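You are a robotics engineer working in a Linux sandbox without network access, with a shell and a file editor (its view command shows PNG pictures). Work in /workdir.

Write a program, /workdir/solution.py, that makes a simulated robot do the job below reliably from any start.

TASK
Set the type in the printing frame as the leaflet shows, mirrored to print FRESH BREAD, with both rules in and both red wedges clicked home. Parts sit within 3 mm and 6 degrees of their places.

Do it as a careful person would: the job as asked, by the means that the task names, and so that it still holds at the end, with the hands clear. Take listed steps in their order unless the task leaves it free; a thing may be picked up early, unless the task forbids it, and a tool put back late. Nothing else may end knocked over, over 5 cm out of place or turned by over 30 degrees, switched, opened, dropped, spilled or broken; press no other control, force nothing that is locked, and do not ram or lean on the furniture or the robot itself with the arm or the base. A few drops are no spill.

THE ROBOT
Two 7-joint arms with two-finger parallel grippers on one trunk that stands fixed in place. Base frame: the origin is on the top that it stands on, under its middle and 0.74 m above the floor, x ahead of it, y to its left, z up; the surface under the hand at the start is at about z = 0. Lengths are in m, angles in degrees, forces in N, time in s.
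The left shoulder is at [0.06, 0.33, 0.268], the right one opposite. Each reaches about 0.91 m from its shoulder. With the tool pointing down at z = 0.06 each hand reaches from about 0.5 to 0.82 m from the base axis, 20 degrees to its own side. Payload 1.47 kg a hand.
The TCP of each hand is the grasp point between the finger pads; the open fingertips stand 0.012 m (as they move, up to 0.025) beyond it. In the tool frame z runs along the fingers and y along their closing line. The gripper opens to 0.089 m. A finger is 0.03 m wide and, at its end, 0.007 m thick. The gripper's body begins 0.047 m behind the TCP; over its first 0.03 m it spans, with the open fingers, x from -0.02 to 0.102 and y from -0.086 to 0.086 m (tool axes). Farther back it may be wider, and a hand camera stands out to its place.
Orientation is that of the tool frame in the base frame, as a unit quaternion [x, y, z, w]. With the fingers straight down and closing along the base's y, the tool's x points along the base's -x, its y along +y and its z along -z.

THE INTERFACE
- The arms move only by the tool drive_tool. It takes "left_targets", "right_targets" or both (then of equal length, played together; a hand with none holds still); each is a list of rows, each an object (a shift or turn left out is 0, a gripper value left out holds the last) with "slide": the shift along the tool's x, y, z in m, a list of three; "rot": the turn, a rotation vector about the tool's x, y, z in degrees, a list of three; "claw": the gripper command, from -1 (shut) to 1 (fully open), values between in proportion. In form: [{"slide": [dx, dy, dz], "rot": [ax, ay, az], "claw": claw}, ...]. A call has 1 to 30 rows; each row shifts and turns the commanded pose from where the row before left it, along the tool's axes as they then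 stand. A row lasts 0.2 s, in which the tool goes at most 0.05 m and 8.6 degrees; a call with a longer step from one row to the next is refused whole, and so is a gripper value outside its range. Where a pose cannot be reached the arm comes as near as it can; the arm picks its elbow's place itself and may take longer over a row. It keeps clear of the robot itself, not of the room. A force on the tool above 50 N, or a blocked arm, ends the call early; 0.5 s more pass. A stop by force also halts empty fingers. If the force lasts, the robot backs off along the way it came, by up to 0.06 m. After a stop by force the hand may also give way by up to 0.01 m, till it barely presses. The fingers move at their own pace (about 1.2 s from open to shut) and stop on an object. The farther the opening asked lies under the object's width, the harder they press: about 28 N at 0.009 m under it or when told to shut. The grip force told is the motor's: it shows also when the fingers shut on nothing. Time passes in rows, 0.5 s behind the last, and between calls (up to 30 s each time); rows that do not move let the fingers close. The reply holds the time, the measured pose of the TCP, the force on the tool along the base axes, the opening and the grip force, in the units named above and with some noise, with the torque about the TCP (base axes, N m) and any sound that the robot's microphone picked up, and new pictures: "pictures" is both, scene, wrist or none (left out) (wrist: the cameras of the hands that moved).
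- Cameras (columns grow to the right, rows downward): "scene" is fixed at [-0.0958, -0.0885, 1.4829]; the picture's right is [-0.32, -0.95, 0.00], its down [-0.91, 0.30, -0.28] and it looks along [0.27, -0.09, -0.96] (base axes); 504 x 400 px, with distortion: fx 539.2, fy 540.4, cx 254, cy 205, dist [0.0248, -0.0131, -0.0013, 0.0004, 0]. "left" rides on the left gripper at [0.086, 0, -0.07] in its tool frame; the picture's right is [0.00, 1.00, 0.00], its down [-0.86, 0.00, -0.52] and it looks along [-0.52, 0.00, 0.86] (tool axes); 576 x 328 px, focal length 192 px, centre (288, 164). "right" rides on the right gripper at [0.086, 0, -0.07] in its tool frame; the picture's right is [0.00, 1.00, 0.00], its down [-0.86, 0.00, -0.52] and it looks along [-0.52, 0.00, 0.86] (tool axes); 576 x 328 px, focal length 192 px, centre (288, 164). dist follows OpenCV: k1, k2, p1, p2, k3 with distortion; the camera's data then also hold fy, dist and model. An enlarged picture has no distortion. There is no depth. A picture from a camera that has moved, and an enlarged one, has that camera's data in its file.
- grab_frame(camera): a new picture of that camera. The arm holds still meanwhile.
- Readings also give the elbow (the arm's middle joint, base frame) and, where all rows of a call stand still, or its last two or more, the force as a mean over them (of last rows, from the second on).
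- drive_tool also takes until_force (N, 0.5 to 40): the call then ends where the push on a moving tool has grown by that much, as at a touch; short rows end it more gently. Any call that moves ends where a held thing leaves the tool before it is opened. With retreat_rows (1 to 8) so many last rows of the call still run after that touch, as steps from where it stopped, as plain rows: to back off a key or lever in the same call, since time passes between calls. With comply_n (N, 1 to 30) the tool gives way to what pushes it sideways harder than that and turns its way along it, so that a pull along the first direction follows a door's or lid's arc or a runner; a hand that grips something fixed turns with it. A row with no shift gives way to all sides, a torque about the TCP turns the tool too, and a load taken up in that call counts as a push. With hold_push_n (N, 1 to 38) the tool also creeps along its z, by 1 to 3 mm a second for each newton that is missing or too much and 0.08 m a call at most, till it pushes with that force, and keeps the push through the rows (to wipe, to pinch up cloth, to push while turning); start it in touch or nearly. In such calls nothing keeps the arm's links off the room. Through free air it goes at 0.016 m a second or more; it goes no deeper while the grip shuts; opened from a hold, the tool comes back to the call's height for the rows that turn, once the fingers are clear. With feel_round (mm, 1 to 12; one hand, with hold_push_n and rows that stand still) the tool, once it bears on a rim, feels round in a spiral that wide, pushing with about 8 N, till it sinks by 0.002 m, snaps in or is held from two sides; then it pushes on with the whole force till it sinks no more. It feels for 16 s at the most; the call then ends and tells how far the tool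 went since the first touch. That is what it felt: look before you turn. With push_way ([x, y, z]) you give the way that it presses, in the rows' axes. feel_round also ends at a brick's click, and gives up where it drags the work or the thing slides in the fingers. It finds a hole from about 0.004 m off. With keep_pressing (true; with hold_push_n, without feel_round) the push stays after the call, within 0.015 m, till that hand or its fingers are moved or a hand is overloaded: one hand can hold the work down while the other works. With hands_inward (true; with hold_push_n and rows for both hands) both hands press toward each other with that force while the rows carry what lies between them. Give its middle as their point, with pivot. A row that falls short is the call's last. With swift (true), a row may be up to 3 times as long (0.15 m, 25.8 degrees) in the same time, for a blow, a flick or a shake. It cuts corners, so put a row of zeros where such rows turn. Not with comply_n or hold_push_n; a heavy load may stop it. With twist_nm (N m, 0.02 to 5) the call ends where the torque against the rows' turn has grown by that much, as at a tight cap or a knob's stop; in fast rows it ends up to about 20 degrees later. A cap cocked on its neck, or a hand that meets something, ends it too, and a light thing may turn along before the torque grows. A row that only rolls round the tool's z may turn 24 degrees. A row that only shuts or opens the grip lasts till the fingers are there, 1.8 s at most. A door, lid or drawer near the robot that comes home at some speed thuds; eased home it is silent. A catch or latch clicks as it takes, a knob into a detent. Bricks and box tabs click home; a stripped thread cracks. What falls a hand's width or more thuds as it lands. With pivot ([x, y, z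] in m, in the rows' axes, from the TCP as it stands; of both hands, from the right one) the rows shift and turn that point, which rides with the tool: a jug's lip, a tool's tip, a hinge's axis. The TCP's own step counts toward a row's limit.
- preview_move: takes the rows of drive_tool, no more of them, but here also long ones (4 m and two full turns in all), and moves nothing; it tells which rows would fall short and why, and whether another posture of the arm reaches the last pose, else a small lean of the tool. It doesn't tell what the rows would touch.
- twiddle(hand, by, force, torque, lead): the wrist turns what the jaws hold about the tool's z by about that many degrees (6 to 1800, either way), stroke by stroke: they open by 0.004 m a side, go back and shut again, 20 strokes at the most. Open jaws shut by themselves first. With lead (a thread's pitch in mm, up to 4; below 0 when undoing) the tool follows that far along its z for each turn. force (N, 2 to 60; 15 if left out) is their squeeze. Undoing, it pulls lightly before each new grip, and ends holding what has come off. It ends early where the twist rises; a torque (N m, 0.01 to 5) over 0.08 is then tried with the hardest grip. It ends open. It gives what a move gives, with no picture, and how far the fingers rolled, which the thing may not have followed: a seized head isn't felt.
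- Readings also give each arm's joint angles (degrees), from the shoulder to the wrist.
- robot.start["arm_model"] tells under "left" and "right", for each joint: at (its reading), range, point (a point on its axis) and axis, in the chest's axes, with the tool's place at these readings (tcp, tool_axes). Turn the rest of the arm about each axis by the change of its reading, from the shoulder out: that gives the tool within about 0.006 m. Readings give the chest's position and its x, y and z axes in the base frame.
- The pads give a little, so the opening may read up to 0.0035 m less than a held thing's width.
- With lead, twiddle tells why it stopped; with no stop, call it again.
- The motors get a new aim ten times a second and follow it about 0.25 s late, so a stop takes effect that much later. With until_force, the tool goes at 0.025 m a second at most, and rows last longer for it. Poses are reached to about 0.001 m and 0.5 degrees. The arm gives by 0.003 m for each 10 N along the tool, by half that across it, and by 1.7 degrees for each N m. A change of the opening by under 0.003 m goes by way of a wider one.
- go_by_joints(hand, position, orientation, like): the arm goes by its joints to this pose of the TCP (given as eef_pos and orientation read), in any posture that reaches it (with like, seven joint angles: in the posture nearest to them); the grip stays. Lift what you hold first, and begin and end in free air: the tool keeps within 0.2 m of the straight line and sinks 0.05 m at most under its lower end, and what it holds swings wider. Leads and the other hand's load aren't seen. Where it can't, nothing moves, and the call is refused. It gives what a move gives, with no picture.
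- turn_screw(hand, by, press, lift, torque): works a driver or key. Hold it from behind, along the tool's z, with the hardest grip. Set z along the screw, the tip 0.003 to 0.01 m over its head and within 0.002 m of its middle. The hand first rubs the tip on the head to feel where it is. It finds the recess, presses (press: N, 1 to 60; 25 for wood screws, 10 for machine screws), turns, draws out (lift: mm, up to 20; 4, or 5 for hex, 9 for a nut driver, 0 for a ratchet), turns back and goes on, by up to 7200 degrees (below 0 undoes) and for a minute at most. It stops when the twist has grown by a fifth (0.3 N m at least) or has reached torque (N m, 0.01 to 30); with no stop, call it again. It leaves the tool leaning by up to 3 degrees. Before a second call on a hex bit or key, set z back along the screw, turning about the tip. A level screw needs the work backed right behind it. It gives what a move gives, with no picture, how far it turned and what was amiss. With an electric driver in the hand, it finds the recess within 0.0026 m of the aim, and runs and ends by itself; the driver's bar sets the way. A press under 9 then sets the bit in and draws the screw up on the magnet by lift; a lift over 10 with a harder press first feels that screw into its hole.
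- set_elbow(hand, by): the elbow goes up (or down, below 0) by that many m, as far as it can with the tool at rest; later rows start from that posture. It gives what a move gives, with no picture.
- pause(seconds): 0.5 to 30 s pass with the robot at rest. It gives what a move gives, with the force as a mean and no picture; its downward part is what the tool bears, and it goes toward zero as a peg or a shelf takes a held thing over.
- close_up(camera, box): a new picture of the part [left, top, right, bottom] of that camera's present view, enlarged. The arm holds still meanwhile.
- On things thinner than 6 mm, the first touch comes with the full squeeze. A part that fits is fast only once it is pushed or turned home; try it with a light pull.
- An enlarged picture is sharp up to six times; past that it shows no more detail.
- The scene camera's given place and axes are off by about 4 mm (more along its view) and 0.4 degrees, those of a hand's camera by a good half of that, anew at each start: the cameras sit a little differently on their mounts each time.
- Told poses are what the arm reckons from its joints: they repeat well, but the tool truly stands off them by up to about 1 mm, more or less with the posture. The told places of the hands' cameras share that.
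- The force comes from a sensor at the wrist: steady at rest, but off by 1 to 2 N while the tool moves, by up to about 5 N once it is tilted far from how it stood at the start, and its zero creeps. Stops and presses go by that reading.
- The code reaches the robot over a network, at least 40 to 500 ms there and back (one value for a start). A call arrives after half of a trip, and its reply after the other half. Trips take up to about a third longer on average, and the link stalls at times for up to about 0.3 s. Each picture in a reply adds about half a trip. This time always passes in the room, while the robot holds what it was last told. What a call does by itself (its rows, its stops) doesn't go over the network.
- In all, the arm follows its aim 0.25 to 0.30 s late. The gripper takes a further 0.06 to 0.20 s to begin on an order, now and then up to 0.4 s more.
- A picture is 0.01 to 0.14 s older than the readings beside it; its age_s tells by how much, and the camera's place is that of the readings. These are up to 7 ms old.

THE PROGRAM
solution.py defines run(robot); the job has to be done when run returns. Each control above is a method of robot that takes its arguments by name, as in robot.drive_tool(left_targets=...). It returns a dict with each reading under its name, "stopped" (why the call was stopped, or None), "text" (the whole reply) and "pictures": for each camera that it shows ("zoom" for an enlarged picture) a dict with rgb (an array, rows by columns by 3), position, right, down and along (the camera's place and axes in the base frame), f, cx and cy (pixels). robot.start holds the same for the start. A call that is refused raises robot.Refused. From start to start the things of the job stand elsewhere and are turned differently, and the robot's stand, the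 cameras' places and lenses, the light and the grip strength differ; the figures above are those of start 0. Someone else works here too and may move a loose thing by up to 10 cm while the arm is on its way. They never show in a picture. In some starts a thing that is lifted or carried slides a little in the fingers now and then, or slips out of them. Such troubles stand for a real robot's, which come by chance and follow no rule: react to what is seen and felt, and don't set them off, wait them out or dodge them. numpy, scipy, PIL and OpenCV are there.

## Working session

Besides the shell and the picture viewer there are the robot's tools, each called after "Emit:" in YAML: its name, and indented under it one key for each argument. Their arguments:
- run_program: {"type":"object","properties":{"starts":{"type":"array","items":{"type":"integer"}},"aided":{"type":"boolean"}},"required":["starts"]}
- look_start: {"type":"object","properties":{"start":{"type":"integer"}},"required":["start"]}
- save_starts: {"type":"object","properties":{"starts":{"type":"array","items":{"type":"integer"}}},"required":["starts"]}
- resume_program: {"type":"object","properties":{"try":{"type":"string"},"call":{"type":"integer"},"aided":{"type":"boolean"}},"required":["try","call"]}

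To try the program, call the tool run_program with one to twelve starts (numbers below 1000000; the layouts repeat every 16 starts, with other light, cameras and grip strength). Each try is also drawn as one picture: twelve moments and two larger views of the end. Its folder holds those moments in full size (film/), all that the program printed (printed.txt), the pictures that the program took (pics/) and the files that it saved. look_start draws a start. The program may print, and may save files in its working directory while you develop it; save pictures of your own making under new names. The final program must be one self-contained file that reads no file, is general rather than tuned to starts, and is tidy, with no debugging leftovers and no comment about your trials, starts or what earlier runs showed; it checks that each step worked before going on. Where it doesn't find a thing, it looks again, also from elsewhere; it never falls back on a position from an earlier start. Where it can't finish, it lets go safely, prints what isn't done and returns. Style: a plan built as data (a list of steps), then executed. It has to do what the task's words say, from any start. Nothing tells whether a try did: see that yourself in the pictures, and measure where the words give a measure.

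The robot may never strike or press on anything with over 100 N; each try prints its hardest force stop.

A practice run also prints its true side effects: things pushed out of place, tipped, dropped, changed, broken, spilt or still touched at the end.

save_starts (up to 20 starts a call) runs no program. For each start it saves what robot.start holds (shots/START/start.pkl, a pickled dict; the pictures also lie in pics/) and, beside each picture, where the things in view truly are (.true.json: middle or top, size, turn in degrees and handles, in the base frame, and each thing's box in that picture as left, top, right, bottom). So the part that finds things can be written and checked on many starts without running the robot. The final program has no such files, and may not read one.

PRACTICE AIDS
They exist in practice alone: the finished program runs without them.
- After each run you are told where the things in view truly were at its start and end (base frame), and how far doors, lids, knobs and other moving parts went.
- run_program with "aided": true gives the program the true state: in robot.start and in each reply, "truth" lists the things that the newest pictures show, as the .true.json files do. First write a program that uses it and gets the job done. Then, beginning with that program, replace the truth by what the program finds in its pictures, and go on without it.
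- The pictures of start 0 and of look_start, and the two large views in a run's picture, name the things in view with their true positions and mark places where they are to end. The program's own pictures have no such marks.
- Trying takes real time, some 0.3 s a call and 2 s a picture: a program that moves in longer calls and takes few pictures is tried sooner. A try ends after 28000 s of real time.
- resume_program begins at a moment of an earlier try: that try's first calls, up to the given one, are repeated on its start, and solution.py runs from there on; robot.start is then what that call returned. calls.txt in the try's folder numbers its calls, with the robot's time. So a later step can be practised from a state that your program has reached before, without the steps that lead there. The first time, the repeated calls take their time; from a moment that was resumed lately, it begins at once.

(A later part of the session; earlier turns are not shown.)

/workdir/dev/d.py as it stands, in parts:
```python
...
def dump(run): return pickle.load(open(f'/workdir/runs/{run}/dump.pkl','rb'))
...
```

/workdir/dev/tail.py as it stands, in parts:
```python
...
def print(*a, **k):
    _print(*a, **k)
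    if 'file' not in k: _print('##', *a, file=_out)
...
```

Emit:
run_program:
  starts: [224,225,226,227,228,229,230,231,232,233,234,235]

```text
start 224: the program ran to its end; ended at 640 s after 513 calls; force stops 0; side effects: none; picture: runs/032_start224/film.png
truly, at the start (base frame, m): letter f block middle [0.442, -0.507, 0.016], turned -84.0 degrees; letter r block middle [0.434, -0.594, 0.016], turned -112.0 degrees; letter e block middle [0.182, -0.511, 0.012], turned 30.0 degrees; letter s block middle [0.381, -0.049, 0.012], turned -71.0 degrees; letter h block middle [0.401, -0.713, 0.012], turned 143.0 degrees; letter b block middle [0.235, -0.379, 0.012], turned 166.0 degrees; letter r block middle [0.459, -0.452, 0.016], turned 77.0 degrees; letter e block middle [0.562, 0.123, 0.012], turned -136.0 degrees; letter a block middle [0.338, 0.131, 0.016], turned -49.0 degrees; letter d block middle [0.115, 0.099, 0.012], turned -110.0 degrees; line rule middle [0.187, -0.081, 0.012], turned 37.0 degrees; line rule middle [0.409, -0.343, 0.012], turned 25.0 degrees; locking wedge middle [0.117, -0.517, 0.011], turned 129.0 degrees; locking wedge middle [0.423, 0.158, 0.015], turned 42.0 degrees; leaflet middle [0.623, -0.241, 0.133], turned -90.0 degrees; letter k block middle [0.355, 0.053, 0.016], turned -88.0 degrees
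truly, at the end (base frame, m): letter f block middle [0.337, -0.269, 0.02], turned -90.0 degrees; letter r block middle [0.284, -0.24, 0.02], turned -90.0 degrees; letter e block middle [0.283, -0.21, 0.02], turned -90.0 degrees; letter s block middle [0.337, -0.18, 0.02], turned -90.0 degrees; letter h block middle [0.337, -0.149, 0.02], turned -90.0 degrees; letter b block middle [0.283, -0.271, 0.02], turned -90.0 degrees; letter r block middle [0.337, -0.24, 0.02], turned -90.0 degrees; letter e block middle [0.337, -0.21, 0.02], turned -90.0 degrees; letter a block middle [0.283, -0.179, 0.02], turned -90.0 degrees; letter d block middle [0.283, -0.147, 0.02], turned -90.0 degrees; line rule middle [0.38, -0.205, 0.02], turned 90.0 degrees; line rule middle [0.24, -0.205, 0.02], turned 90.0 degrees; locking wedge middle [0.283, -0.12, 0.019], turned -90.0 degrees; locking wedge middle [0.337, -0.124, 0.019], turned 90.0 degrees; type tray middle [0.355, -0.525, 0.006], turned -90.0 degrees; letter p block middle [0.356, -0.453, 0.016], turned -173.0 degrees
Trouble with the wedge in the near row: the right hand falls short of the wedge.
Trouble with the wedge in the near row: the right hand falls short of the wedge.
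FRESH BREAD is set and locked.

start 225: the program ran to its end; ended at 1269 s after 725 calls; force stops 0; side effects: none; picture: runs/032_start225/film.png
truly, at the start (base frame, m): letter f block middle [0.282, -0.174, 0.016], turned 6.0 degrees; letter r block middle [0.388, -0.096, 0.016], turned -56.0 degrees; letter e block middle [0.091, -0.215, 0.012], turned -79.0 degrees; letter h block middle [0.063, -0.082, 0.012], turned 158.0 degrees; letter b block middle [0.324, -0.381, 0.012], turned -49.0 degrees; letter r block middle [0.339, -0.266, 0.016], turned -22.0 degrees; letter a block middle [0.386, 0.421, 0.016], turned 59.0 degrees; letter d block middle [0.401, 0.562, 0.016], turned -56.0 degrees; line rule middle [0.395, 0.144, 0.012], turned -104.0 degrees; line rule middle [0.38, 0.01, 0.012], turned 3.0 degrees; locking wedge middle [0.515, -0.059, 0.011], turned 72.0 degrees; locking wedge middle [0.398, 0.514, 0.015], turned -88.0 degrees; letter k block middle [0.32, 0.42, 0.016], turned -84.0 degrees; type tray middle [0.315, 0.492, 0.006], turned -86.0 degrees; leaflet middle [0.593, 0.223, 0.133], turned -86.0 degrees; letter p block middle [0.305, -0.103, 0.016], turned -173.0 degrees
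truly, at the end (base frame, m): letter f block middle [0.287, 0.081, 0.02], turned -90.0 degrees; letter r block middle [0.287, 0.11, 0.02], turned -90.0 degrees; letter e block middle [0.233, 0.14, 0.02], turned -90.0 degrees; letter s block middle [0.287, 0.17, 0.02], turned -90.0 degrees; letter h block middle [0.286, 0.2, 0.02], turned -90.0 degrees; letter b block middle [0.233, 0.079, 0.02], turned -90.0 degrees; letter r block middle [0.233, 0.11, 0.02], turned -90.0 degrees; letter e block middle [0.287, 0.141, 0.02], turned -90.0 degrees; letter a block middle [0.233, 0.171, 0.02], turned -90.0 degrees; letter d block middle [0.232, 0.203, 0.02], turned -90.0 degrees; line rule middle [0.329, 0.144, 0.02], turned -90.0 degrees; line rule middle [0.189, 0.144, 0.02], turned -90.0 degrees; locking wedge middle [0.233, 0.23, 0.019], turned 90.0 degrees; locking wedge middle [0.287, 0.226, 0.019], turned 90.0 degrees; letter o block middle [0.232, 0.558, 0.016], turned -86.0 degrees; type tray middle [0.315, 0.492, 0.006], turned -86.0 degrees
Trouble with the H in the far row: the H is no longer where it was.
Trouble with the R in the near row: the left hand was stopped on its way.
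Trouble with the wedge in the near row: the wedge in the near row does not go in.
Trouble with the wedge in the near row: the wedge in the near row does not go in.
FRESH BREAD is set and locked.

start 226: the program ran to its end; ended at 698 s after 543 calls; force stops 0; side effects: none; picture: runs/032_start226/film.png
truly, at the start (base frame, m): letter f block middle [0.442, -0.614, 0.016], turned -6.0 degrees; letter r block middle [0.295, -0.358, 0.012], turned 142.0 degrees; letter e block middle [0.446, -0.327, 0.012], turned 170.0 degrees; letter s block middle [0.133, -0.006, 0.012], turned 89.0 degrees; letter h block middle [0.521, -0.441, 0.012], turned 164.0 degrees; letter b block middle [0.306, -0.543, 0.016], turned -49.0 degrees; letter r block middle [0.516, -0.567, 0.015], turned -44.0 degrees; letter e block middle [0.291, 0.175, 0.016], turned 92.0 degrees; letter a block middle [0.29, 0.073, 0.016], turned -3.0 degrees; letter d block middle [0.191, 0.152, 0.016], turned 128.0 degrees; line rule middle [0.416, -0.034, 0.012], turned 2.0 degrees; line rule middle [0.475, -0.199, 0.012], turned -121.0 degrees; locking wedge middle [0.236, -0.365, 0.011], turned -87.0 degrees; locking wedge middle [0.079, 0.091, 0.011], turned 21.0 degrees; letter p block middle [0.355, -0.453, 0.016], turned -173.0 degrees; type tray middle [0.355, -0.525, 0.006], turned -90.0 degrees
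truly, at the end (base frame, m): letter f block middle [0.337, -0.269, 0.02], turned -90.0 degrees; letter r block middle [0.337, -0.24, 0.02], turned -90.0 degrees; letter e block middle [0.337, -0.209, 0.02], turned -90.0 degrees; letter s block middle [0.337, -0.18, 0.02], turned -90.0 degrees; letter h block middle [0.336, -0.15, 0.02], turned -90.0 degrees; letter b block middle [0.284, -0.271, 0.02], turned -90.0 degrees; letter r block middle [0.283, -0.24, 0.02], turned -90.0 degrees; letter e block middle [0.283, -0.21, 0.02], turned -90.0 degrees; letter a block middle [0.283, -0.179, 0.02], turned -90.0 degrees; letter d block middle [0.283, -0.146, 0.02], turned -90.0 degrees; line rule middle [0.38, -0.206, 0.02], turned -90.0 degrees; line rule middle [0.24, -0.206, 0.02], turned -90.0 degrees; locking wedge middle [0.337, -0.124, 0.019], turned -91.0 degrees; locking wedge middle [0.283, -0.119, 0.019], turned 90.0 degrees; type tray middle [0.355, -0.525, 0.006], turned -90.0 degrees; letter p block middle [0.355, -0.453, 0.016], turned -173.0 degrees
Trouble with the D in the near row: the D is no longer where it was.
FRESH BREAD is set and locked.

start 227: the program ran to its end; ended at 904 s after 644 calls; force stops 0; side effects: none; picture: runs/032_start227/film.png
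truly, at the start (base frame, m): letter f block middle [0.313, 0.028, 0.012], turned -178.0 degrees; letter r block middle [0.39, -0.133, 0.016], turned 114.0 degrees; letter e block middle [0.418, 0.078, 0.012], turned 51.0 degrees; letter s block middle [0.464, 0.236, 0.012], turned 179.0 degrees; letter h block middle [0.097, -0.118, 0.012], turned -134.0 degrees; letter b block middle [0.47, -0.303, 0.012], turned -153.0 degrees; letter r block middle [0.265, -0.169, 0.016], turned -169.0 degrees; letter e block middle [0.433, 0.585, 0.016], turned 111.0 degrees; letter a block middle [0.238, 0.508, 0.016], turned -105.0 degrees; letter d block middle [0.272, 0.364, 0.012], turned -7.0 degrees; line rule middle [0.405, 0.339, 0.012], turned 153.0 degrees; line rule middle [0.142, 0.083, 0.012], turned 77.0 degrees; locking wedge middle [0.202, -0.279, 0.011], turned -74.0 degrees; locking wedge middle [0.182, 0.206, 0.011], turned -56.0 degrees; letter p block middle [0.355, -0.053, 0.016], turned -173.0 degrees; type tray middle [0.355, -0.125, 0.006], turned -90.0 degrees
truly, at the end (base frame, m): letter f block middle [0.337, 0.131, 0.02], turned -90.0 degrees; letter r block middle [0.284, 0.16, 0.02], turned -90.0 degrees; letter e block middle [0.283, 0.191, 0.02], turned -90.0 degrees; letter s block middle [0.337, 0.221, 0.02], turned -90.0 degrees; letter h block middle [0.337, 0.251, 0.02], turned -90.0 degrees; letter b block middle [0.283, 0.129, 0.02], turned -90.0 degrees; letter r block middle [0.337, 0.161, 0.02], turned -90.0 degrees; letter e block middle [0.337, 0.191, 0.02], turned -90.0 degrees; letter a block middle [0.283, 0.222, 0.02], turned -90.0 degrees; letter d block middle [0.282, 0.254, 0.02], turned -90.0 degrees; line rule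 middle [0.38, 0.194, 0.02], turned 90.0 degrees; line rule middle [0.24, 0.193, 0.02], turned 90.0 degrees; locking wedge middle [0.283, 0.281, 0.019], turned -90.0 degrees; locking wedge middle [0.337, 0.276, 0.019], turned -90.0 degrees; letter o block middle [0.26, 0.604, 0.016], turned -89.0 degrees; type tray middle [0.34, 0.534, 0.006], turned -89.0 degrees
Trouble with the E in the near row: the E is no longer where it was.
Trouble with the wedge in the far row: the fingers missed the wedge.
FRESH BREAD is set and locked.

start 228: the program ran to its end; ended at 838 s after 568 calls; force stops 1, the hardest at 69 N; side effects: none; picture: runs/032_start228/film.png
truly, at the start (base frame, m): letter f block middle [0.307, -0.39, 0.016], turned 120.0 degrees; letter r block middle [0.381, -0.402, 0.016], turned 153.0 degrees; letter e block middle [0.125, -0.193, 0.012], turned -3.0 degrees; letter s block middle [0.154, 0.071, 0.012], turned 35.0 degrees; letter h block middle [0.351, -0.162, 0.012], turned -19.0 degrees; letter b block middle [0.331, -0.505, 0.012], turned 150.0 degrees; letter r block middle [0.422, -0.32, 0.016], turned 114.0 degrees; letter e block middle [0.305, 0.351, 0.016], turned 107.0 degrees; letter a block middle [0.371, 0.343, 0.016], turned -173.0 degrees; letter d block middle [0.482, 0.075, 0.012], turned -161.0 degrees; line rule middle [0.46, -0.066, 0.012], turned -73.0 degrees; line rule middle [0.11, -0.088, 0.012], turned -21.0 degrees; locking wedge middle [0.519, -0.262, 0.011], turned -168.0 degrees; locking wedge middle [0.134, 0.131, 0.011], turned -171.0 degrees; leaflet middle [0.64, -0.007, 0.133], turned -87.0 degrees; type tray middle [0.355, -0.325, 0.006], turned -90.0 degrees
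truly, at the end (base frame, m): letter f block middle [0.338, -0.069, 0.02], turned -90.0 degrees; letter r block middle [0.282, -0.04, 0.02], turned -90.0 degrees; letter e block middle [0.283, -0.01, 0.02], turned -90.0 degrees; letter s block middle [0.337, 0.02, 0.02], turned -90.0 degrees; letter h block middle [0.337, 0.05, 0.02], turned -90.0 degrees; letter b block middle [0.284, -0.071, 0.02], turned -90.0 degrees; letter r block middle [0.337, -0.04, 0.02], turned -90.0 degrees; letter e block middle [0.337, -0.009, 0.02], turned -90.0 degrees; letter a block middle [0.283, 0.022, 0.02], turned -90.0 degrees; letter d block middle [0.283, 0.054, 0.02], turned -90.0 degrees; line rule middle [0.38, -0.006, 0.02], turned -90.0 degrees; line rule middle [0.24, -0.005, 0.02], turned 90.0 degrees; locking wedge middle [0.283, 0.08, 0.019], turned 90.0 degrees; locking wedge middle [0.337, 0.076, 0.019], turned -90.0 degrees; letter o block middle [0.179, 0.392, 0.016], turned -85.0 degrees; type tray middle [0.264, 0.328, 0.006], turned -85.0 degrees
FRESH BREAD is set and locked.

start 229: the program ran to its end; ended at 710 s after 546 calls; force stops 0; side effects: none; picture: runs/032_start229/film.png
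truly, at the start (base frame, m): letter f block middle [0.106, -0.122, 0.012], turned 137.0 degrees; letter e block middle [0.418, -0.113, 0.012], turned -41.0 degrees; letter s block middle [0.456, 0.19, 0.012], turned -4.0 degrees; letter h block middle [0.341, -0.372, 0.016], turned -140.0 degrees; letter b block middle [0.239, -0.368, 0.016], turned 32.0 degrees; letter e block middle [0.242, 0.245, 0.016], turned -107.0 degrees; letter a block middle [0.077, 0.121, 0.012], turned -111.0 degrees; letter d block middle [0.431, -0.016, 0.012], turned 17.0 degrees; line rule middle [0.204, 0.114, 0.012], turned -11.0 degrees; line rule middle [0.294, -0.213, 0.012], turned 3.0 degrees; locking wedge middle [0.259, -0.306, 0.015], turned 119.0 degrees; locking wedge middle [0.014, 0.209, 0.011], turned -152.0 degrees; leaflet middle [0.6, -0.126, 0.133], turned -93.0 degrees; type tray middle [0.313, -0.362, 0.006], turned -88.0 degrees; letter p block middle [0.311, -0.29, 0.016], turned -172.0 degrees; printed proof pad middle [0.59, -0.47, 0.003], turned -95.0 degrees
truly, at the end (base frame, m): letter f block middle [0.287, -0.119, 0.02], turned -90.0 degrees; letter r block middle [0.233, -0.09, 0.02], turned -90.0 degrees; letter e block middle [0.287, -0.059, 0.02], turned -90.0 degrees; letter s block middle [0.287, -0.03, 0.02], turned -90.0 degrees; letter h block middle [0.287, 0.001, 0.02], turned -90.0 degrees; letter b block middle [0.233, -0.121, 0.02], turned -90.0 degrees; letter r block middle [0.287, -0.09, 0.02], turned -90.0 degrees; letter e block middle [0.233, -0.059, 0.02], turned -90.0 degrees; letter a block middle [0.232, -0.028, 0.02], turned -90.0 degrees; letter d block middle [0.233, 0.005, 0.02], turned -90.0 degrees; line rule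 middle [0.19, -0.057, 0.02], turned -90.0 degrees; line rule middle [0.329, -0.057, 0.02], turned 90.0 degrees; locking wedge middle [0.287, 0.026, 0.019], turned -90.0 degrees; locking wedge middle [0.233, 0.03, 0.019], turned 90.0 degrees; letter o block middle [0.243, 0.377, 0.016], turned -94.0 degrees; type tray middle [0.313, -0.362, 0.006], turned -88.0 degrees
Trouble with the H in the far row: the H lies otherwise than it did.
FRESH BREAD is set and locked.

start 230: the program ran to its end; ended at 659 s after 509 calls; force stops 0; side effects: none; picture: runs/032_start230/film.png
truly, at the start (base frame, m): letter f block middle [0.223, -0.198, 0.012], turned 35.0 degrees; letter r block middle [0.314, -0.56, 0.012], turned 38.0 degrees; letter e block middle [0.522, -0.384, 0.015], turned -103.0 degrees; letter s block middle [0.535, 0.253, 0.012], turned -42.0 degrees; letter h block middle [0.166, -0.455, 0.012], turned -105.0 degrees; letter b block middle [0.499, -0.172, 0.012], turned 72.0 degrees; letter r block middle [0.299, -0.434, 0.016], turned 128.0 degrees; letter e block middle [0.399, 0.302, 0.016], turned 164.0 degrees; letter a block middle [0.326, 0.398, 0.016], turned 43.0 degrees; letter d block middle [0.22, 0.257, 0.016], turned -34.0 degrees; line rule middle [0.439, 0.121, 0.012], turned -174.0 degrees; line rule middle [0.117, -0.043, 0.012], turned 125.0 degrees; locking wedge middle [0.449, -0.42, 0.015], turned 76.0 degrees; locking wedge middle [0.427, 0.045, 0.011], turned -180.0 degrees; leaflet middle [0.665, -0.039, 0.133], turned -89.0 degrees; type tray middle [0.355, -0.375, 0.006], turned -90.0 degrees
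truly, at the end (base frame, m): letter f block middle [0.337, -0.119, 0.02], turned -90.0 degrees; letter r block middle [0.283, -0.09, 0.02], turned -90.0 degrees; letter e block middle [0.336, -0.059, 0.02], turned -90.0 degrees; letter s block middle [0.337, -0.03, 0.02], turned -90.0 degrees; letter h block middle [0.337, 0.0, 0.02], turned -90.0 degrees; letter b block middle [0.282, -0.121, 0.02], turned -90.0 degrees; letter r block middle [0.337, -0.09, 0.02], turned -90.0 degrees; letter e block middle [0.282, -0.06, 0.02], turned -90.0 degrees; letter a block middle [0.282, -0.029, 0.02], turned -90.0 degrees; letter d block middle [0.283, 0.004, 0.02], turned -90.0 degrees; line rule middle [0.38, -0.056, 0.02], turned 90.0 degrees; line rule middle [0.24, -0.057, 0.02], turned -90.0 degrees; locking wedge middle [0.283, 0.03, 0.019], turned 90.0 degrees; locking wedge middle [0.337, 0.026, 0.019], turned 90.0 degrees; letter o block middle [0.216, 0.368, 0.016], turned -78.0 degrees; type tray middle [0.355, -0.375, 0.006], turned -90.0 degrees
Trouble with the S in the far row: the S is no longer where it was.
FRESH BREAD is set and locked.

start 231: the program ran to its end; ended at 708 s after 608 calls; force stops 0; side effects: none; picture: runs/032_start231/film.png
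truly, at the start (base frame, m): letter f block middle [0.42, -0.403, 0.016], turned -3.0 degrees; letter r block middle [0.324, -0.301, 0.016], turned -66.0 degrees; letter e block middle [0.123, -0.235, 0.012], turned -64.0 degrees; letter s block middle [0.448, 0.142, 0.012], turned -51.0 degrees; letter h block middle [0.455, -0.09, 0.012], turned 9.0 degrees; letter b block middle [0.262, -0.309, 0.016], turned 15.0 degrees; letter r block middle [0.111, -0.054, 0.012], turned -63.0 degrees; letter e block middle [0.405, 0.413, 0.016], turned 47.0 degrees; letter a block middle [0.166, 0.317, 0.012], turned 157.0 degrees; letter d block middle [0.077, 0.176, 0.012], turned 167.0 degrees; line rule middle [0.226, 0.159, 0.012], turned 3.0 degrees; line rule middle [0.323, -0.166, 0.012], turned -174.0 degrees; locking wedge middle [0.431, -0.492, 0.011], turned -24.0 degrees; locking wedge middle [0.489, -0.007, 0.011], turned 154.0 degrees; leaflet middle [0.663, -0.019, 0.133], turned -91.0 degrees; letter p block middle [0.362, -0.246, 0.016], turned -173.0 degrees
truly, at the end (base frame, m): letter f block middle [0.338, -0.069, 0.02], turned -90.0 degrees; letter r block middle [0.337, -0.04, 0.02], turned -90.0 degrees; letter e block middle [0.282, -0.01, 0.02], turned -90.0 degrees; letter s block middle [0.337, 0.02, 0.02], turned -90.0 degrees; letter h block middle [0.336, 0.05, 0.02], turned -90.0 degrees; letter b block middle [0.283, -0.071, 0.02], turned -90.0 degrees; letter r block middle [0.283, -0.04, 0.02], turned -90.0 degrees; letter e block middle [0.338, -0.009, 0.02], turned -90.0 degrees; letter a block middle [0.283, 0.021, 0.02], turned -90.0 degrees; letter d block middle [0.282, 0.054, 0.02], turned -90.0 degrees; line rule middle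 [0.241, -0.007, 0.02], turned -90.0 degrees; line rule middle [0.38, -0.006, 0.02], turned -90.0 degrees; locking wedge middle [0.337, 0.076, 0.019], turned 90.0 degrees; locking wedge middle [0.283, 0.081, 0.019], turned 90.0 degrees; letter o block middle [0.289, 0.433, 0.016], turned -85.0 degrees; type tray middle [0.373, 0.368, 0.006], turned -85.0 degrees
Trouble with the F in the far row: the F is no longer where it was.
Trouble with the B in the near row: the right hand falls short of the B.
Trouble with the D in the near row: the left hand falls short of the D.
Trouble with the D in the near row: the left hand falls short of the D.
FRESH BREAD is set and locked.

start 232: the program ran to its end; ended at 599 s after 523 calls; force stops 0; side effects: none; picture: runs/032_start232/film.png
truly, at the start (base frame, m): letter f block middle [0.409, -0.292, 0.016], turned -177.0 degrees; letter r block middle [0.378, -0.502, 0.012], turned -10.0 degrees; letter e block middle [0.133, -0.04, 0.012], turned -122.0 degrees; letter s block middle [0.462, 0.024, 0.012], turned -98.0 degrees; letter h block middle [0.237, -0.331, 0.016], turned -92.0 degrees; letter b block middle [0.471, -0.081, 0.012], turned -40.0 degrees; letter r block middle [0.427, -0.392, 0.016], turned 130.0 degrees; letter e block middle [0.205, 0.496, 0.012], turned -115.0 degrees; letter a block middle [0.392, 0.157, 0.012], turned -30.0 degrees; letter d block middle [0.443, 0.395, 0.016], turned 161.0 degrees; line rule middle [0.131, 0.069, 0.012], turned 33.0 degrees; line rule middle [0.322, -0.159, 0.012], turned 0.0 degrees; locking wedge middle [0.311, -0.4, 0.015], turned 14.0 degrees; locking wedge middle [0.472, 0.157, 0.011], turned -116.0 degrees; leaflet middle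 [0.639, -0.041, 0.133], turned -94.0 degrees; letter p block middle [0.336, -0.242, 0.016], turned -176.0 degrees
truly, at the end (base frame, m): letter f block middle [0.338, -0.069, 0.02], turned -90.0 degrees; letter r block middle [0.282, -0.04, 0.02], turned -90.0 degrees; letter e block middle [0.284, -0.009, 0.02], turned -90.0 degrees; letter s block middle [0.337, 0.02, 0.02], turned -90.0 degrees; letter h block middle [0.336, 0.051, 0.02], turned -90.0 degrees; letter b block middle [0.284, -0.071, 0.02], turned -90.0 degrees; letter r block middle [0.337, -0.039, 0.02], turned -90.0 degrees; letter e block middle [0.337, -0.009, 0.02], turned -90.0 degrees; letter a block middle [0.283, 0.022, 0.02], turned -90.0 degrees; letter d block middle [0.283, 0.054, 0.02], turned -90.0 degrees; line rule middle [0.241, -0.006, 0.02], turned -90.0 degrees; line rule middle [0.38, -0.007, 0.02], turned 90.0 degrees; locking wedge middle [0.337, 0.076, 0.019], turned 90.0 degrees; locking wedge middle [0.283, 0.081, 0.019], turned 90.0 degrees; letter o block middle [0.277, 0.397, 0.016], turned -90.0 degrees; type tray middle [0.355, 0.325, 0.006], turned -90.0 degrees
FRESH BREAD is set and locked.

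start 233: the program ran to its end; ended at 520 s after 623 calls; force stops 0; side effects: none; picture: runs/032_start233/film.png
truly, at the start (base frame, m): letter f block middle [0.293, -0.389, 0.016], turned -111.0 degrees; letter r block middle [0.474, -0.338, 0.012], turned 100.0 degrees; letter e block middle [0.154, -0.218, 0.012], turned 157.0 degrees; letter s block middle [0.402, 0.303, 0.016], turned -144.0 degrees; letter h block middle [0.375, -0.398, 0.016], turned -115.0 degrees; letter b block middle [0.376, -0.286, 0.016], turned -5.0 degrees; letter r block middle [0.229, -0.387, 0.016], turned -6.0 degrees; letter e block middle [0.329, 0.44, 0.012], turned -180.0 degrees; letter d block middle [0.241, 0.465, 0.012], turned -54.0 degrees; line rule middle [0.327, 0.09, 0.012], turned -19.0 degrees; line rule middle [0.431, -0.14, 0.012], turned 71.0 degrees; locking wedge middle [0.331, -0.545, 0.011], turned 175.0 degrees; locking wedge middle [0.451, -0.006, 0.011], turned 23.0 degrees; printed proof pad middle [0.59, -0.47, 0.003], turned -95.0 degrees; type tray middle [0.305, -0.375, 0.006], turned -90.0 degrees; leaflet middle [0.589, -0.089, 0.133], turned -90.0 degrees
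truly, at the end (base frame, m): letter f block middle [0.287, -0.119, 0.02], turned -90.0 degrees; letter r block middle [0.474, -0.338, 0.012], turned 100.0 degrees; letter e block middle [0.154, -0.218, 0.012], turned 157.0 degrees; letter s block middle [0.287, -0.03, 0.02], turned -90.0 degrees; letter h block middle [0.287, 0.001, 0.02], turned -90.0 degrees; letter b block middle [0.233, -0.121, 0.02], turned -90.0 degrees; letter r block middle [0.288, -0.09, 0.02], turned -90.0 degrees; letter e block middle [0.287, -0.059, 0.02], turned -90.0 degrees; letter d block middle [0.241, 0.465, 0.012], turned -54.0 degrees; line rule middle [0.327, 0.09, 0.012], turned -19.0 degrees; line rule middle [0.431, -0.14, 0.012], turned 71.0 degrees; locking wedge middle [0.331, -0.545, 0.011], turned 175.0 degrees; locking wedge middle [0.451, -0.006, 0.011], turned 23.0 degrees; type tray middle [0.305, -0.375, 0.006], turned -90.0 degrees; letter o block middle [0.227, 0.347, 0.016], turned -90.0 degrees; letter p block middle [0.305, -0.303, 0.016], turned -173.0 degrees
Trouble with the R in the far row: the R is no longer where it was.
Trouble with the R in the near row: the R is no longer where it was.
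Trouble with the R in the near row: the R is no longer where it was.
Trouble with the R in the near row: the R is no longer where it was.
Trouble with the R in the near row: the R is no longer where it was.
Trouble with the R in the near row: the R is no longer where it was.
Trouble with the R in the near row: the R is no longer where it was.
Trouble with the R in the near row: the R is no longer where it was.
Trouble with the R in the near row: the R is no longer where it was.
Trouble with the R in the near row: the R is no longer where it was.
Trouble with the R in the near row: the R is no longer where it was.
Trouble with the R in the near row: the R is no longer where it was.
Trouble with the R in the near row: the R is no longer where it was.
Trouble with the R in the near row: the R is no longer where it was.
Trouble with the R in the near row: the R is no longer where it was.
Cannot set the R in the near row: the R is no longer where it was.
Not done: set the R in the near row; set the E in the near row; set the A in the near row; set the D in the near row; set the wedge in the far row; set the wedge in the near row; set the rule in the far slot; set the rule in the near slot; check the whole frame; take the hands away.

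start 234: the program ran to its end; ended at 1033 s after 749 calls; force stops 0; side effects: none; picture: runs/032_start234/film.png
truly, at the start (base frame, m): letter f block middle [0.521, 0.026, 0.012], turned 112.0 degrees; letter r block middle [0.424, -0.158, 0.016], turned 16.0 degrees; letter e block middle [0.456, -0.039, 0.012], turned -73.0 degrees; letter s block middle [0.478, 0.091, 0.012], turned -59.0 degrees; letter h block middle [0.103, -0.154, 0.012], turned 138.0 degrees; letter b block middle [0.425, -0.428, 0.012], turned 68.0 degrees; letter r block middle [0.299, -0.401, 0.012], turned -53.0 degrees; letter e block middle [0.455, 0.527, 0.016], turned 108.0 degrees; letter a block middle [0.468, 0.199, 0.012], turned 128.0 degrees; letter d block middle [0.176, 0.301, 0.012], turned 23.0 degrees; line rule middle [0.336, 0.284, 0.012], turned -11.0 degrees; line rule middle [0.293, -0.069, 0.012], turned 9.0 degrees; locking wedge middle [0.272, -0.176, 0.015], turned 58.0 degrees; locking wedge middle [0.272, 0.429, 0.015], turned -160.0 degrees; letter p block middle [0.355, -0.153, 0.016], turned -173.0 degrees; type tray middle [0.355, -0.225, 0.006], turned -90.0 degrees
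truly, at the end (base frame, m): letter f block middle [0.337, 0.031, 0.02], turned -90.0 degrees; letter r block middle [0.337, 0.06, 0.02], turned -90.0 degrees; letter e block middle [0.338, 0.091, 0.02], turned -90.0 degrees; letter s block middle [0.337, 0.12, 0.02], turned -90.0 degrees; letter h block middle [0.337, 0.151, 0.02], turned -90.0 degrees; letter b block middle [0.283, 0.029, 0.02], turned -90.0 degrees; letter r block middle [0.283, 0.06, 0.02], turned -90.0 degrees; letter e block middle [0.283, 0.091, 0.02], turned -90.0 degrees; letter a block middle [0.283, 0.122, 0.02], turned -90.0 degrees; letter d block middle [0.283, 0.154, 0.02], turned -90.0 degrees; line rule middle [0.24, 0.094, 0.02], turned 90.0 degrees; line rule middle [0.38, 0.095, 0.02], turned 90.0 degrees; locking wedge middle [0.337, 0.176, 0.019], turned 90.0 degrees; locking wedge middle [0.283, 0.181, 0.019], turned 90.0 degrees; letter o block middle [0.286, 0.525, 0.016], turned -83.0 degrees; type tray middle [0.372, 0.463, 0.006], turned -83.0 degrees
Trouble with the rule in the far slot: the rule slipped out of the fingers.
Trouble with the rule in the near slot: the rule slipped out of the fingers.
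Trouble with the rule in the near slot: the rule is no longer where it was.
FRESH BREAD is set and locked.

start 235: the program ran to its end; ended at 654 s after 573 calls; force stops 0; side effects: none; picture: runs/032_start235/film.png
truly, at the start (base frame, m): letter f block middle [0.308, -0.737, 0.012], turned -39.0 degrees; letter r block middle [0.534, -0.452, 0.012], turned -135.0 degrees; letter e block middle [0.436, -0.462, 0.012], turned -46.0 degrees; letter s block middle [0.445, 0.169, 0.016], turned -170.0 degrees; letter h block middle [0.112, -0.192, 0.012], turned 41.0 degrees; letter b block middle [0.219, -0.639, 0.016], turned -35.0 degrees; letter r block middle [0.162, -0.496, 0.016], turned -100.0 degrees; letter e block middle [0.294, 0.079, 0.016], turned 14.0 degrees; letter a block middle [0.133, -0.11, 0.012], turned -80.0 degrees; letter d block middle [0.413, 0.108, 0.016], turned 21.0 degrees; line rule middle [0.344, -0.055, 0.012], turned 1.0 degrees; line rule middle [0.341, -0.363, 0.012], turned -6.0 degrees; locking wedge middle [0.28, -0.504, 0.015], turned -173.0 degrees; locking wedge middle [0.392, 0.293, 0.015], turned 69.0 degrees; leaflet middle [0.629, -0.175, 0.133], turned -94.0 degrees; letter k block middle [0.353, 0.107, 0.016], turned -70.0 degrees
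truly, at the end (base frame, m): letter f block middle [0.337, -0.269, 0.02], turned -90.0 degrees; letter r block middle [0.283, -0.24, 0.02], turned -91.0 degrees; letter e block middle [0.338, -0.209, 0.02], turned -90.0 degrees; letter s block middle [0.337, -0.18, 0.02], turned -90.0 degrees; letter h block middle [0.337, -0.15, 0.02], turned -90.0 degrees; letter b block middle [0.283, -0.271, 0.02], turned -90.0 degrees; letter r block middle [0.337, -0.24, 0.02], turned -90.0 degrees; letter e block middle [0.283, -0.209, 0.02], turned -90.0 degrees; letter a block middle [0.283, -0.178, 0.02], turned -90.0 degrees; letter d block middle [0.283, -0.146, 0.02], turned -90.0 degrees; line rule middle [0.24, -0.205, 0.02], turned 90.0 degrees; line rule middle [0.38, -0.205, 0.02], turned 90.0 degrees; locking wedge middle [0.337, -0.124, 0.019], turned -90.0 degrees; locking wedge middle [0.283, -0.119, 0.019], turned -90.0 degrees; type tray middle [0.224, -0.551, 0.006], turned -97.0 degrees; letter p block middle [0.233, -0.479, 0.016], turned 179.0 degrees
Trouble with the E in the near row: the E does not sit in the fingers as it should.
Trouble with the E in the near row: the E slipped out of the fingers.
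Trouble with the D in the near row: the D is no longer where it was.
FRESH BREAD is set and locked.
```

```bash
cd /workdir/runs; cut -c1-200 032_start233/log.txt | sed -n '/set_part (the R in the near/,$p' | head -30; echo; grep -n "Part(R" 032_start233/log.txt | cut -c1-150 | head -12; cd ../dev; python3 - <<'E'
from d import *
D=dump('032_start233')
print([(i,p['who'][1],p['tool'][:3,3].round(2)) for i,p in enumerate(D['pics']) if p['who'][1]=='identify' and p['tool'][2,3]<0.1][-18:])
E
```

```text
> set_part (the R in the near row) t=324 cpu=30 sw [8, 59]
> find_parts (None) t=324 cpu=30 sw [8, 59]
> pick (Move(8.4 right Hold(kind='R', face='foot', turn=90, pitch=24, slant=0, depth=0.007, slide=0.0) <0.4771 -0.3395 -0.0019 y100.5 t0.0> <0.3500 -0.2100 0.0000 y-0.0 t0.0>)) t=324 cpu=30 sw [8, 59]
  < identify (right, type, [ 0.48 -0.34 -0.  ]) -> None
## Trouble with the R in the near row: the R is no longer where it was.
> find_parts ([ 0.48 -0.34 -0.  ]) t=329 cpu=31 sw [8, 17]
  < identify (right, type, [ 0.47 -0.34  0.  ]) -> Part(R <0.4744 -0.3377 -0.0004 y100.7 t0.4>)
  < identify (right, type, [ 0.56 -0.43  0.  ]) -> None
  < identify (right, type, [ 0.62 -0.44  0.  ]) -> None
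  < identify (right, type, [ 0.39 -0.28  0.  ]) -> None
  < identify (right, type, [ 0.55 -0.47  0.  ]) -> None
  < identify (right, type, [ 0.62 -0.47  0.  ]) -> None
  < identify (right, type, [ 0.56 -0.44  0.  ]) -> None
  < identify (right, type, [ 0.62 -0.44  0.  ]) -> None
  < identify (right, type, [ 0.59 -0.44  0.  ]) -> None
> examine (type, [ 0.31 -0.32  0.  ]) t=334 cpu=35 sw [8, 24]
> pick (Move(8.2 right Hold(kind='R', face='foot', turn=90, pitch=24, slant=0, depth=0.007, slide=0.0) <0.4744 -0.3377 -0.0004 y100.7 t0.0> <0.3500 -0.2100 0.0000 y-0.0 t0.0>)) t=334 cpu=35 sw [8, 24]
  < identify (right, type, [ 0.47 -0.34 -0.  ]) -> None
## Trouble with the R in the near row: the R is no longer where it was.
> find_parts ([ 0.47 -0.34 -0.  ]) t=345 cpu=35 sw [8, 16]
  < identify (right, type, [ 0.47 -0.34  0.  ]) -> Part(R <0.4746 -0.3376 -0.0005 y100.6 t0.2>)
  < identify (right, type, [ 0.55 -0.46  0.  ]) -> None
  < identify (right, type, [ 0.56 -0.44  0.  ]) -> None
  < identify (right, type, [ 0.62 -0.44  0.  ]) -> None
  < identify (right, type, [ 0.59 -0.44  0.  ]) -> None
> examine (type, [ 0.32 -0.32  0.  ]) t=350 cpu=38 sw [8, 26]
> pick (Move(8.2 right Hold(kind='R', face='foot', turn=90, pitch=24, slant=0, depth=0.007, slide=0.0) <0.4746 -0.3376 -0.0005 y100.6 t0.0> <0.3500 -0.2100 0.0000 y-0.0 t0.0>)) t=350 cpu=38 sw [8, 26]
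  < identify (right, type, [ 0.47 -0.34 -0.  ]) -> None
## Trouble with the R in the near row: the R is no longer where it was.
> find_parts ([ 0.47 -0.34 -0.  ]) t=359 cpu=38 sw [8, 17]

7:  < identify (right, type, [ 0.23 -0.39  0.  ]) -> Part(R <0.2293 -0.3924 -0.0010 y-6.0 t0.3>)
15:  < identify (right, type, [ 0.47 -0.33  0.  ]) -> Part(R <0.4771 -0.3395 -0.0019 y100.5 t0.5>)
70:  < identify (right, type, [ 0.31 -0.43  0.  ]) -> Part(R <0.3122 -0.4337 0.0012 y-3.2 t5.4>)
74:  < identify (right, type, [ 0.31 -0.43  0.  ]) -> Part(R <0.3138 -0.4317 0.0036 y-3.4 t0.6>)
84:  < insert  -> Part(R <0.2878 -0.0880 0.0085 y-90.1 t0.5>)
163:  < identify (right, type, [ 0.47 -0.34  0.  ]) -> Part(R <0.4744 -0.3377 -0.0004 y100.7 t0.4>)
177:  < identify (right, type, [ 0.47 -0.34  0.  ]) -> Part(R <0.4746 -0.3376 -0.0005 y100.6 t0.2>)
187:  < identify (right, type, [ 0.47 -0.34  0.  ]) -> Part(R <0.4746 -0.3376 -0.0006 y100.6 t0.3>)
198:  < identify (right, type, [ 0.47 -0.34  0.  ]) -> Part(R <0.4745 -0.3377 -0.0007 y100.6 t0.2>)
210:  < identify (right, type, [ 0.47 -0.34  0.  ]) -> Part(R <0.4745 -0.3378 -0.0004 y100.7 t0.4>)
221:  < identify (right, type, [ 0.47 -0.34  0.  ]) -> Part(R <0.4747 -0.3377 -0.0007 y100.6 t0.1>)
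232:  < identify (right, type, [ 0.47 -0.34  0.  ]) -> Part(R <0.4745 -0.3378 -0.0004 y100.6 t0.3>)
[(114, 'identify', array([0.33, 0.44, 0.08])), (119, 'identify', array([0.4 , 0.31, 0.08])), (124, 'identify', array([ 0.38, -0.4 ,  0.08])), (129, 'identify', array([ 0.38, -0.28,  0.09])), (134, 'identify', array([ 0.45, -0.35,  0.08])), (154, 'identify', array([ 0.44, -0.34,  0.08])), (166, 'identify', array([ 0.45, -0.34,  0.08])), (180, 'identify', array([ 0.44, -0.34,  0.08])), (196, 'identify', array([ 0.44, -0.34,  0.08])), (210, 'identify', array([ 0.45, -0.34,  0.08])), (224, 'identify', array([ 0.44, -0.34,  0.08])), (238, 'identify', array([ 0.45, -0.34,  0.08])), (254, 'identify', array([ 0.44, -0.34,  0.08])), (270, 'identify', array([ 0.45, -0.34,  0.08])), (286, 'identify', array([ 0.45, -0.34,  0.08])), (298, 'identify', array([ 0.44, -0.34,  0.08])), (312, 'identify', array([ 0.44, -0.34,  0.08])), (328, 'identify', array([ 0.44, -0.34,  0.08]))]
```

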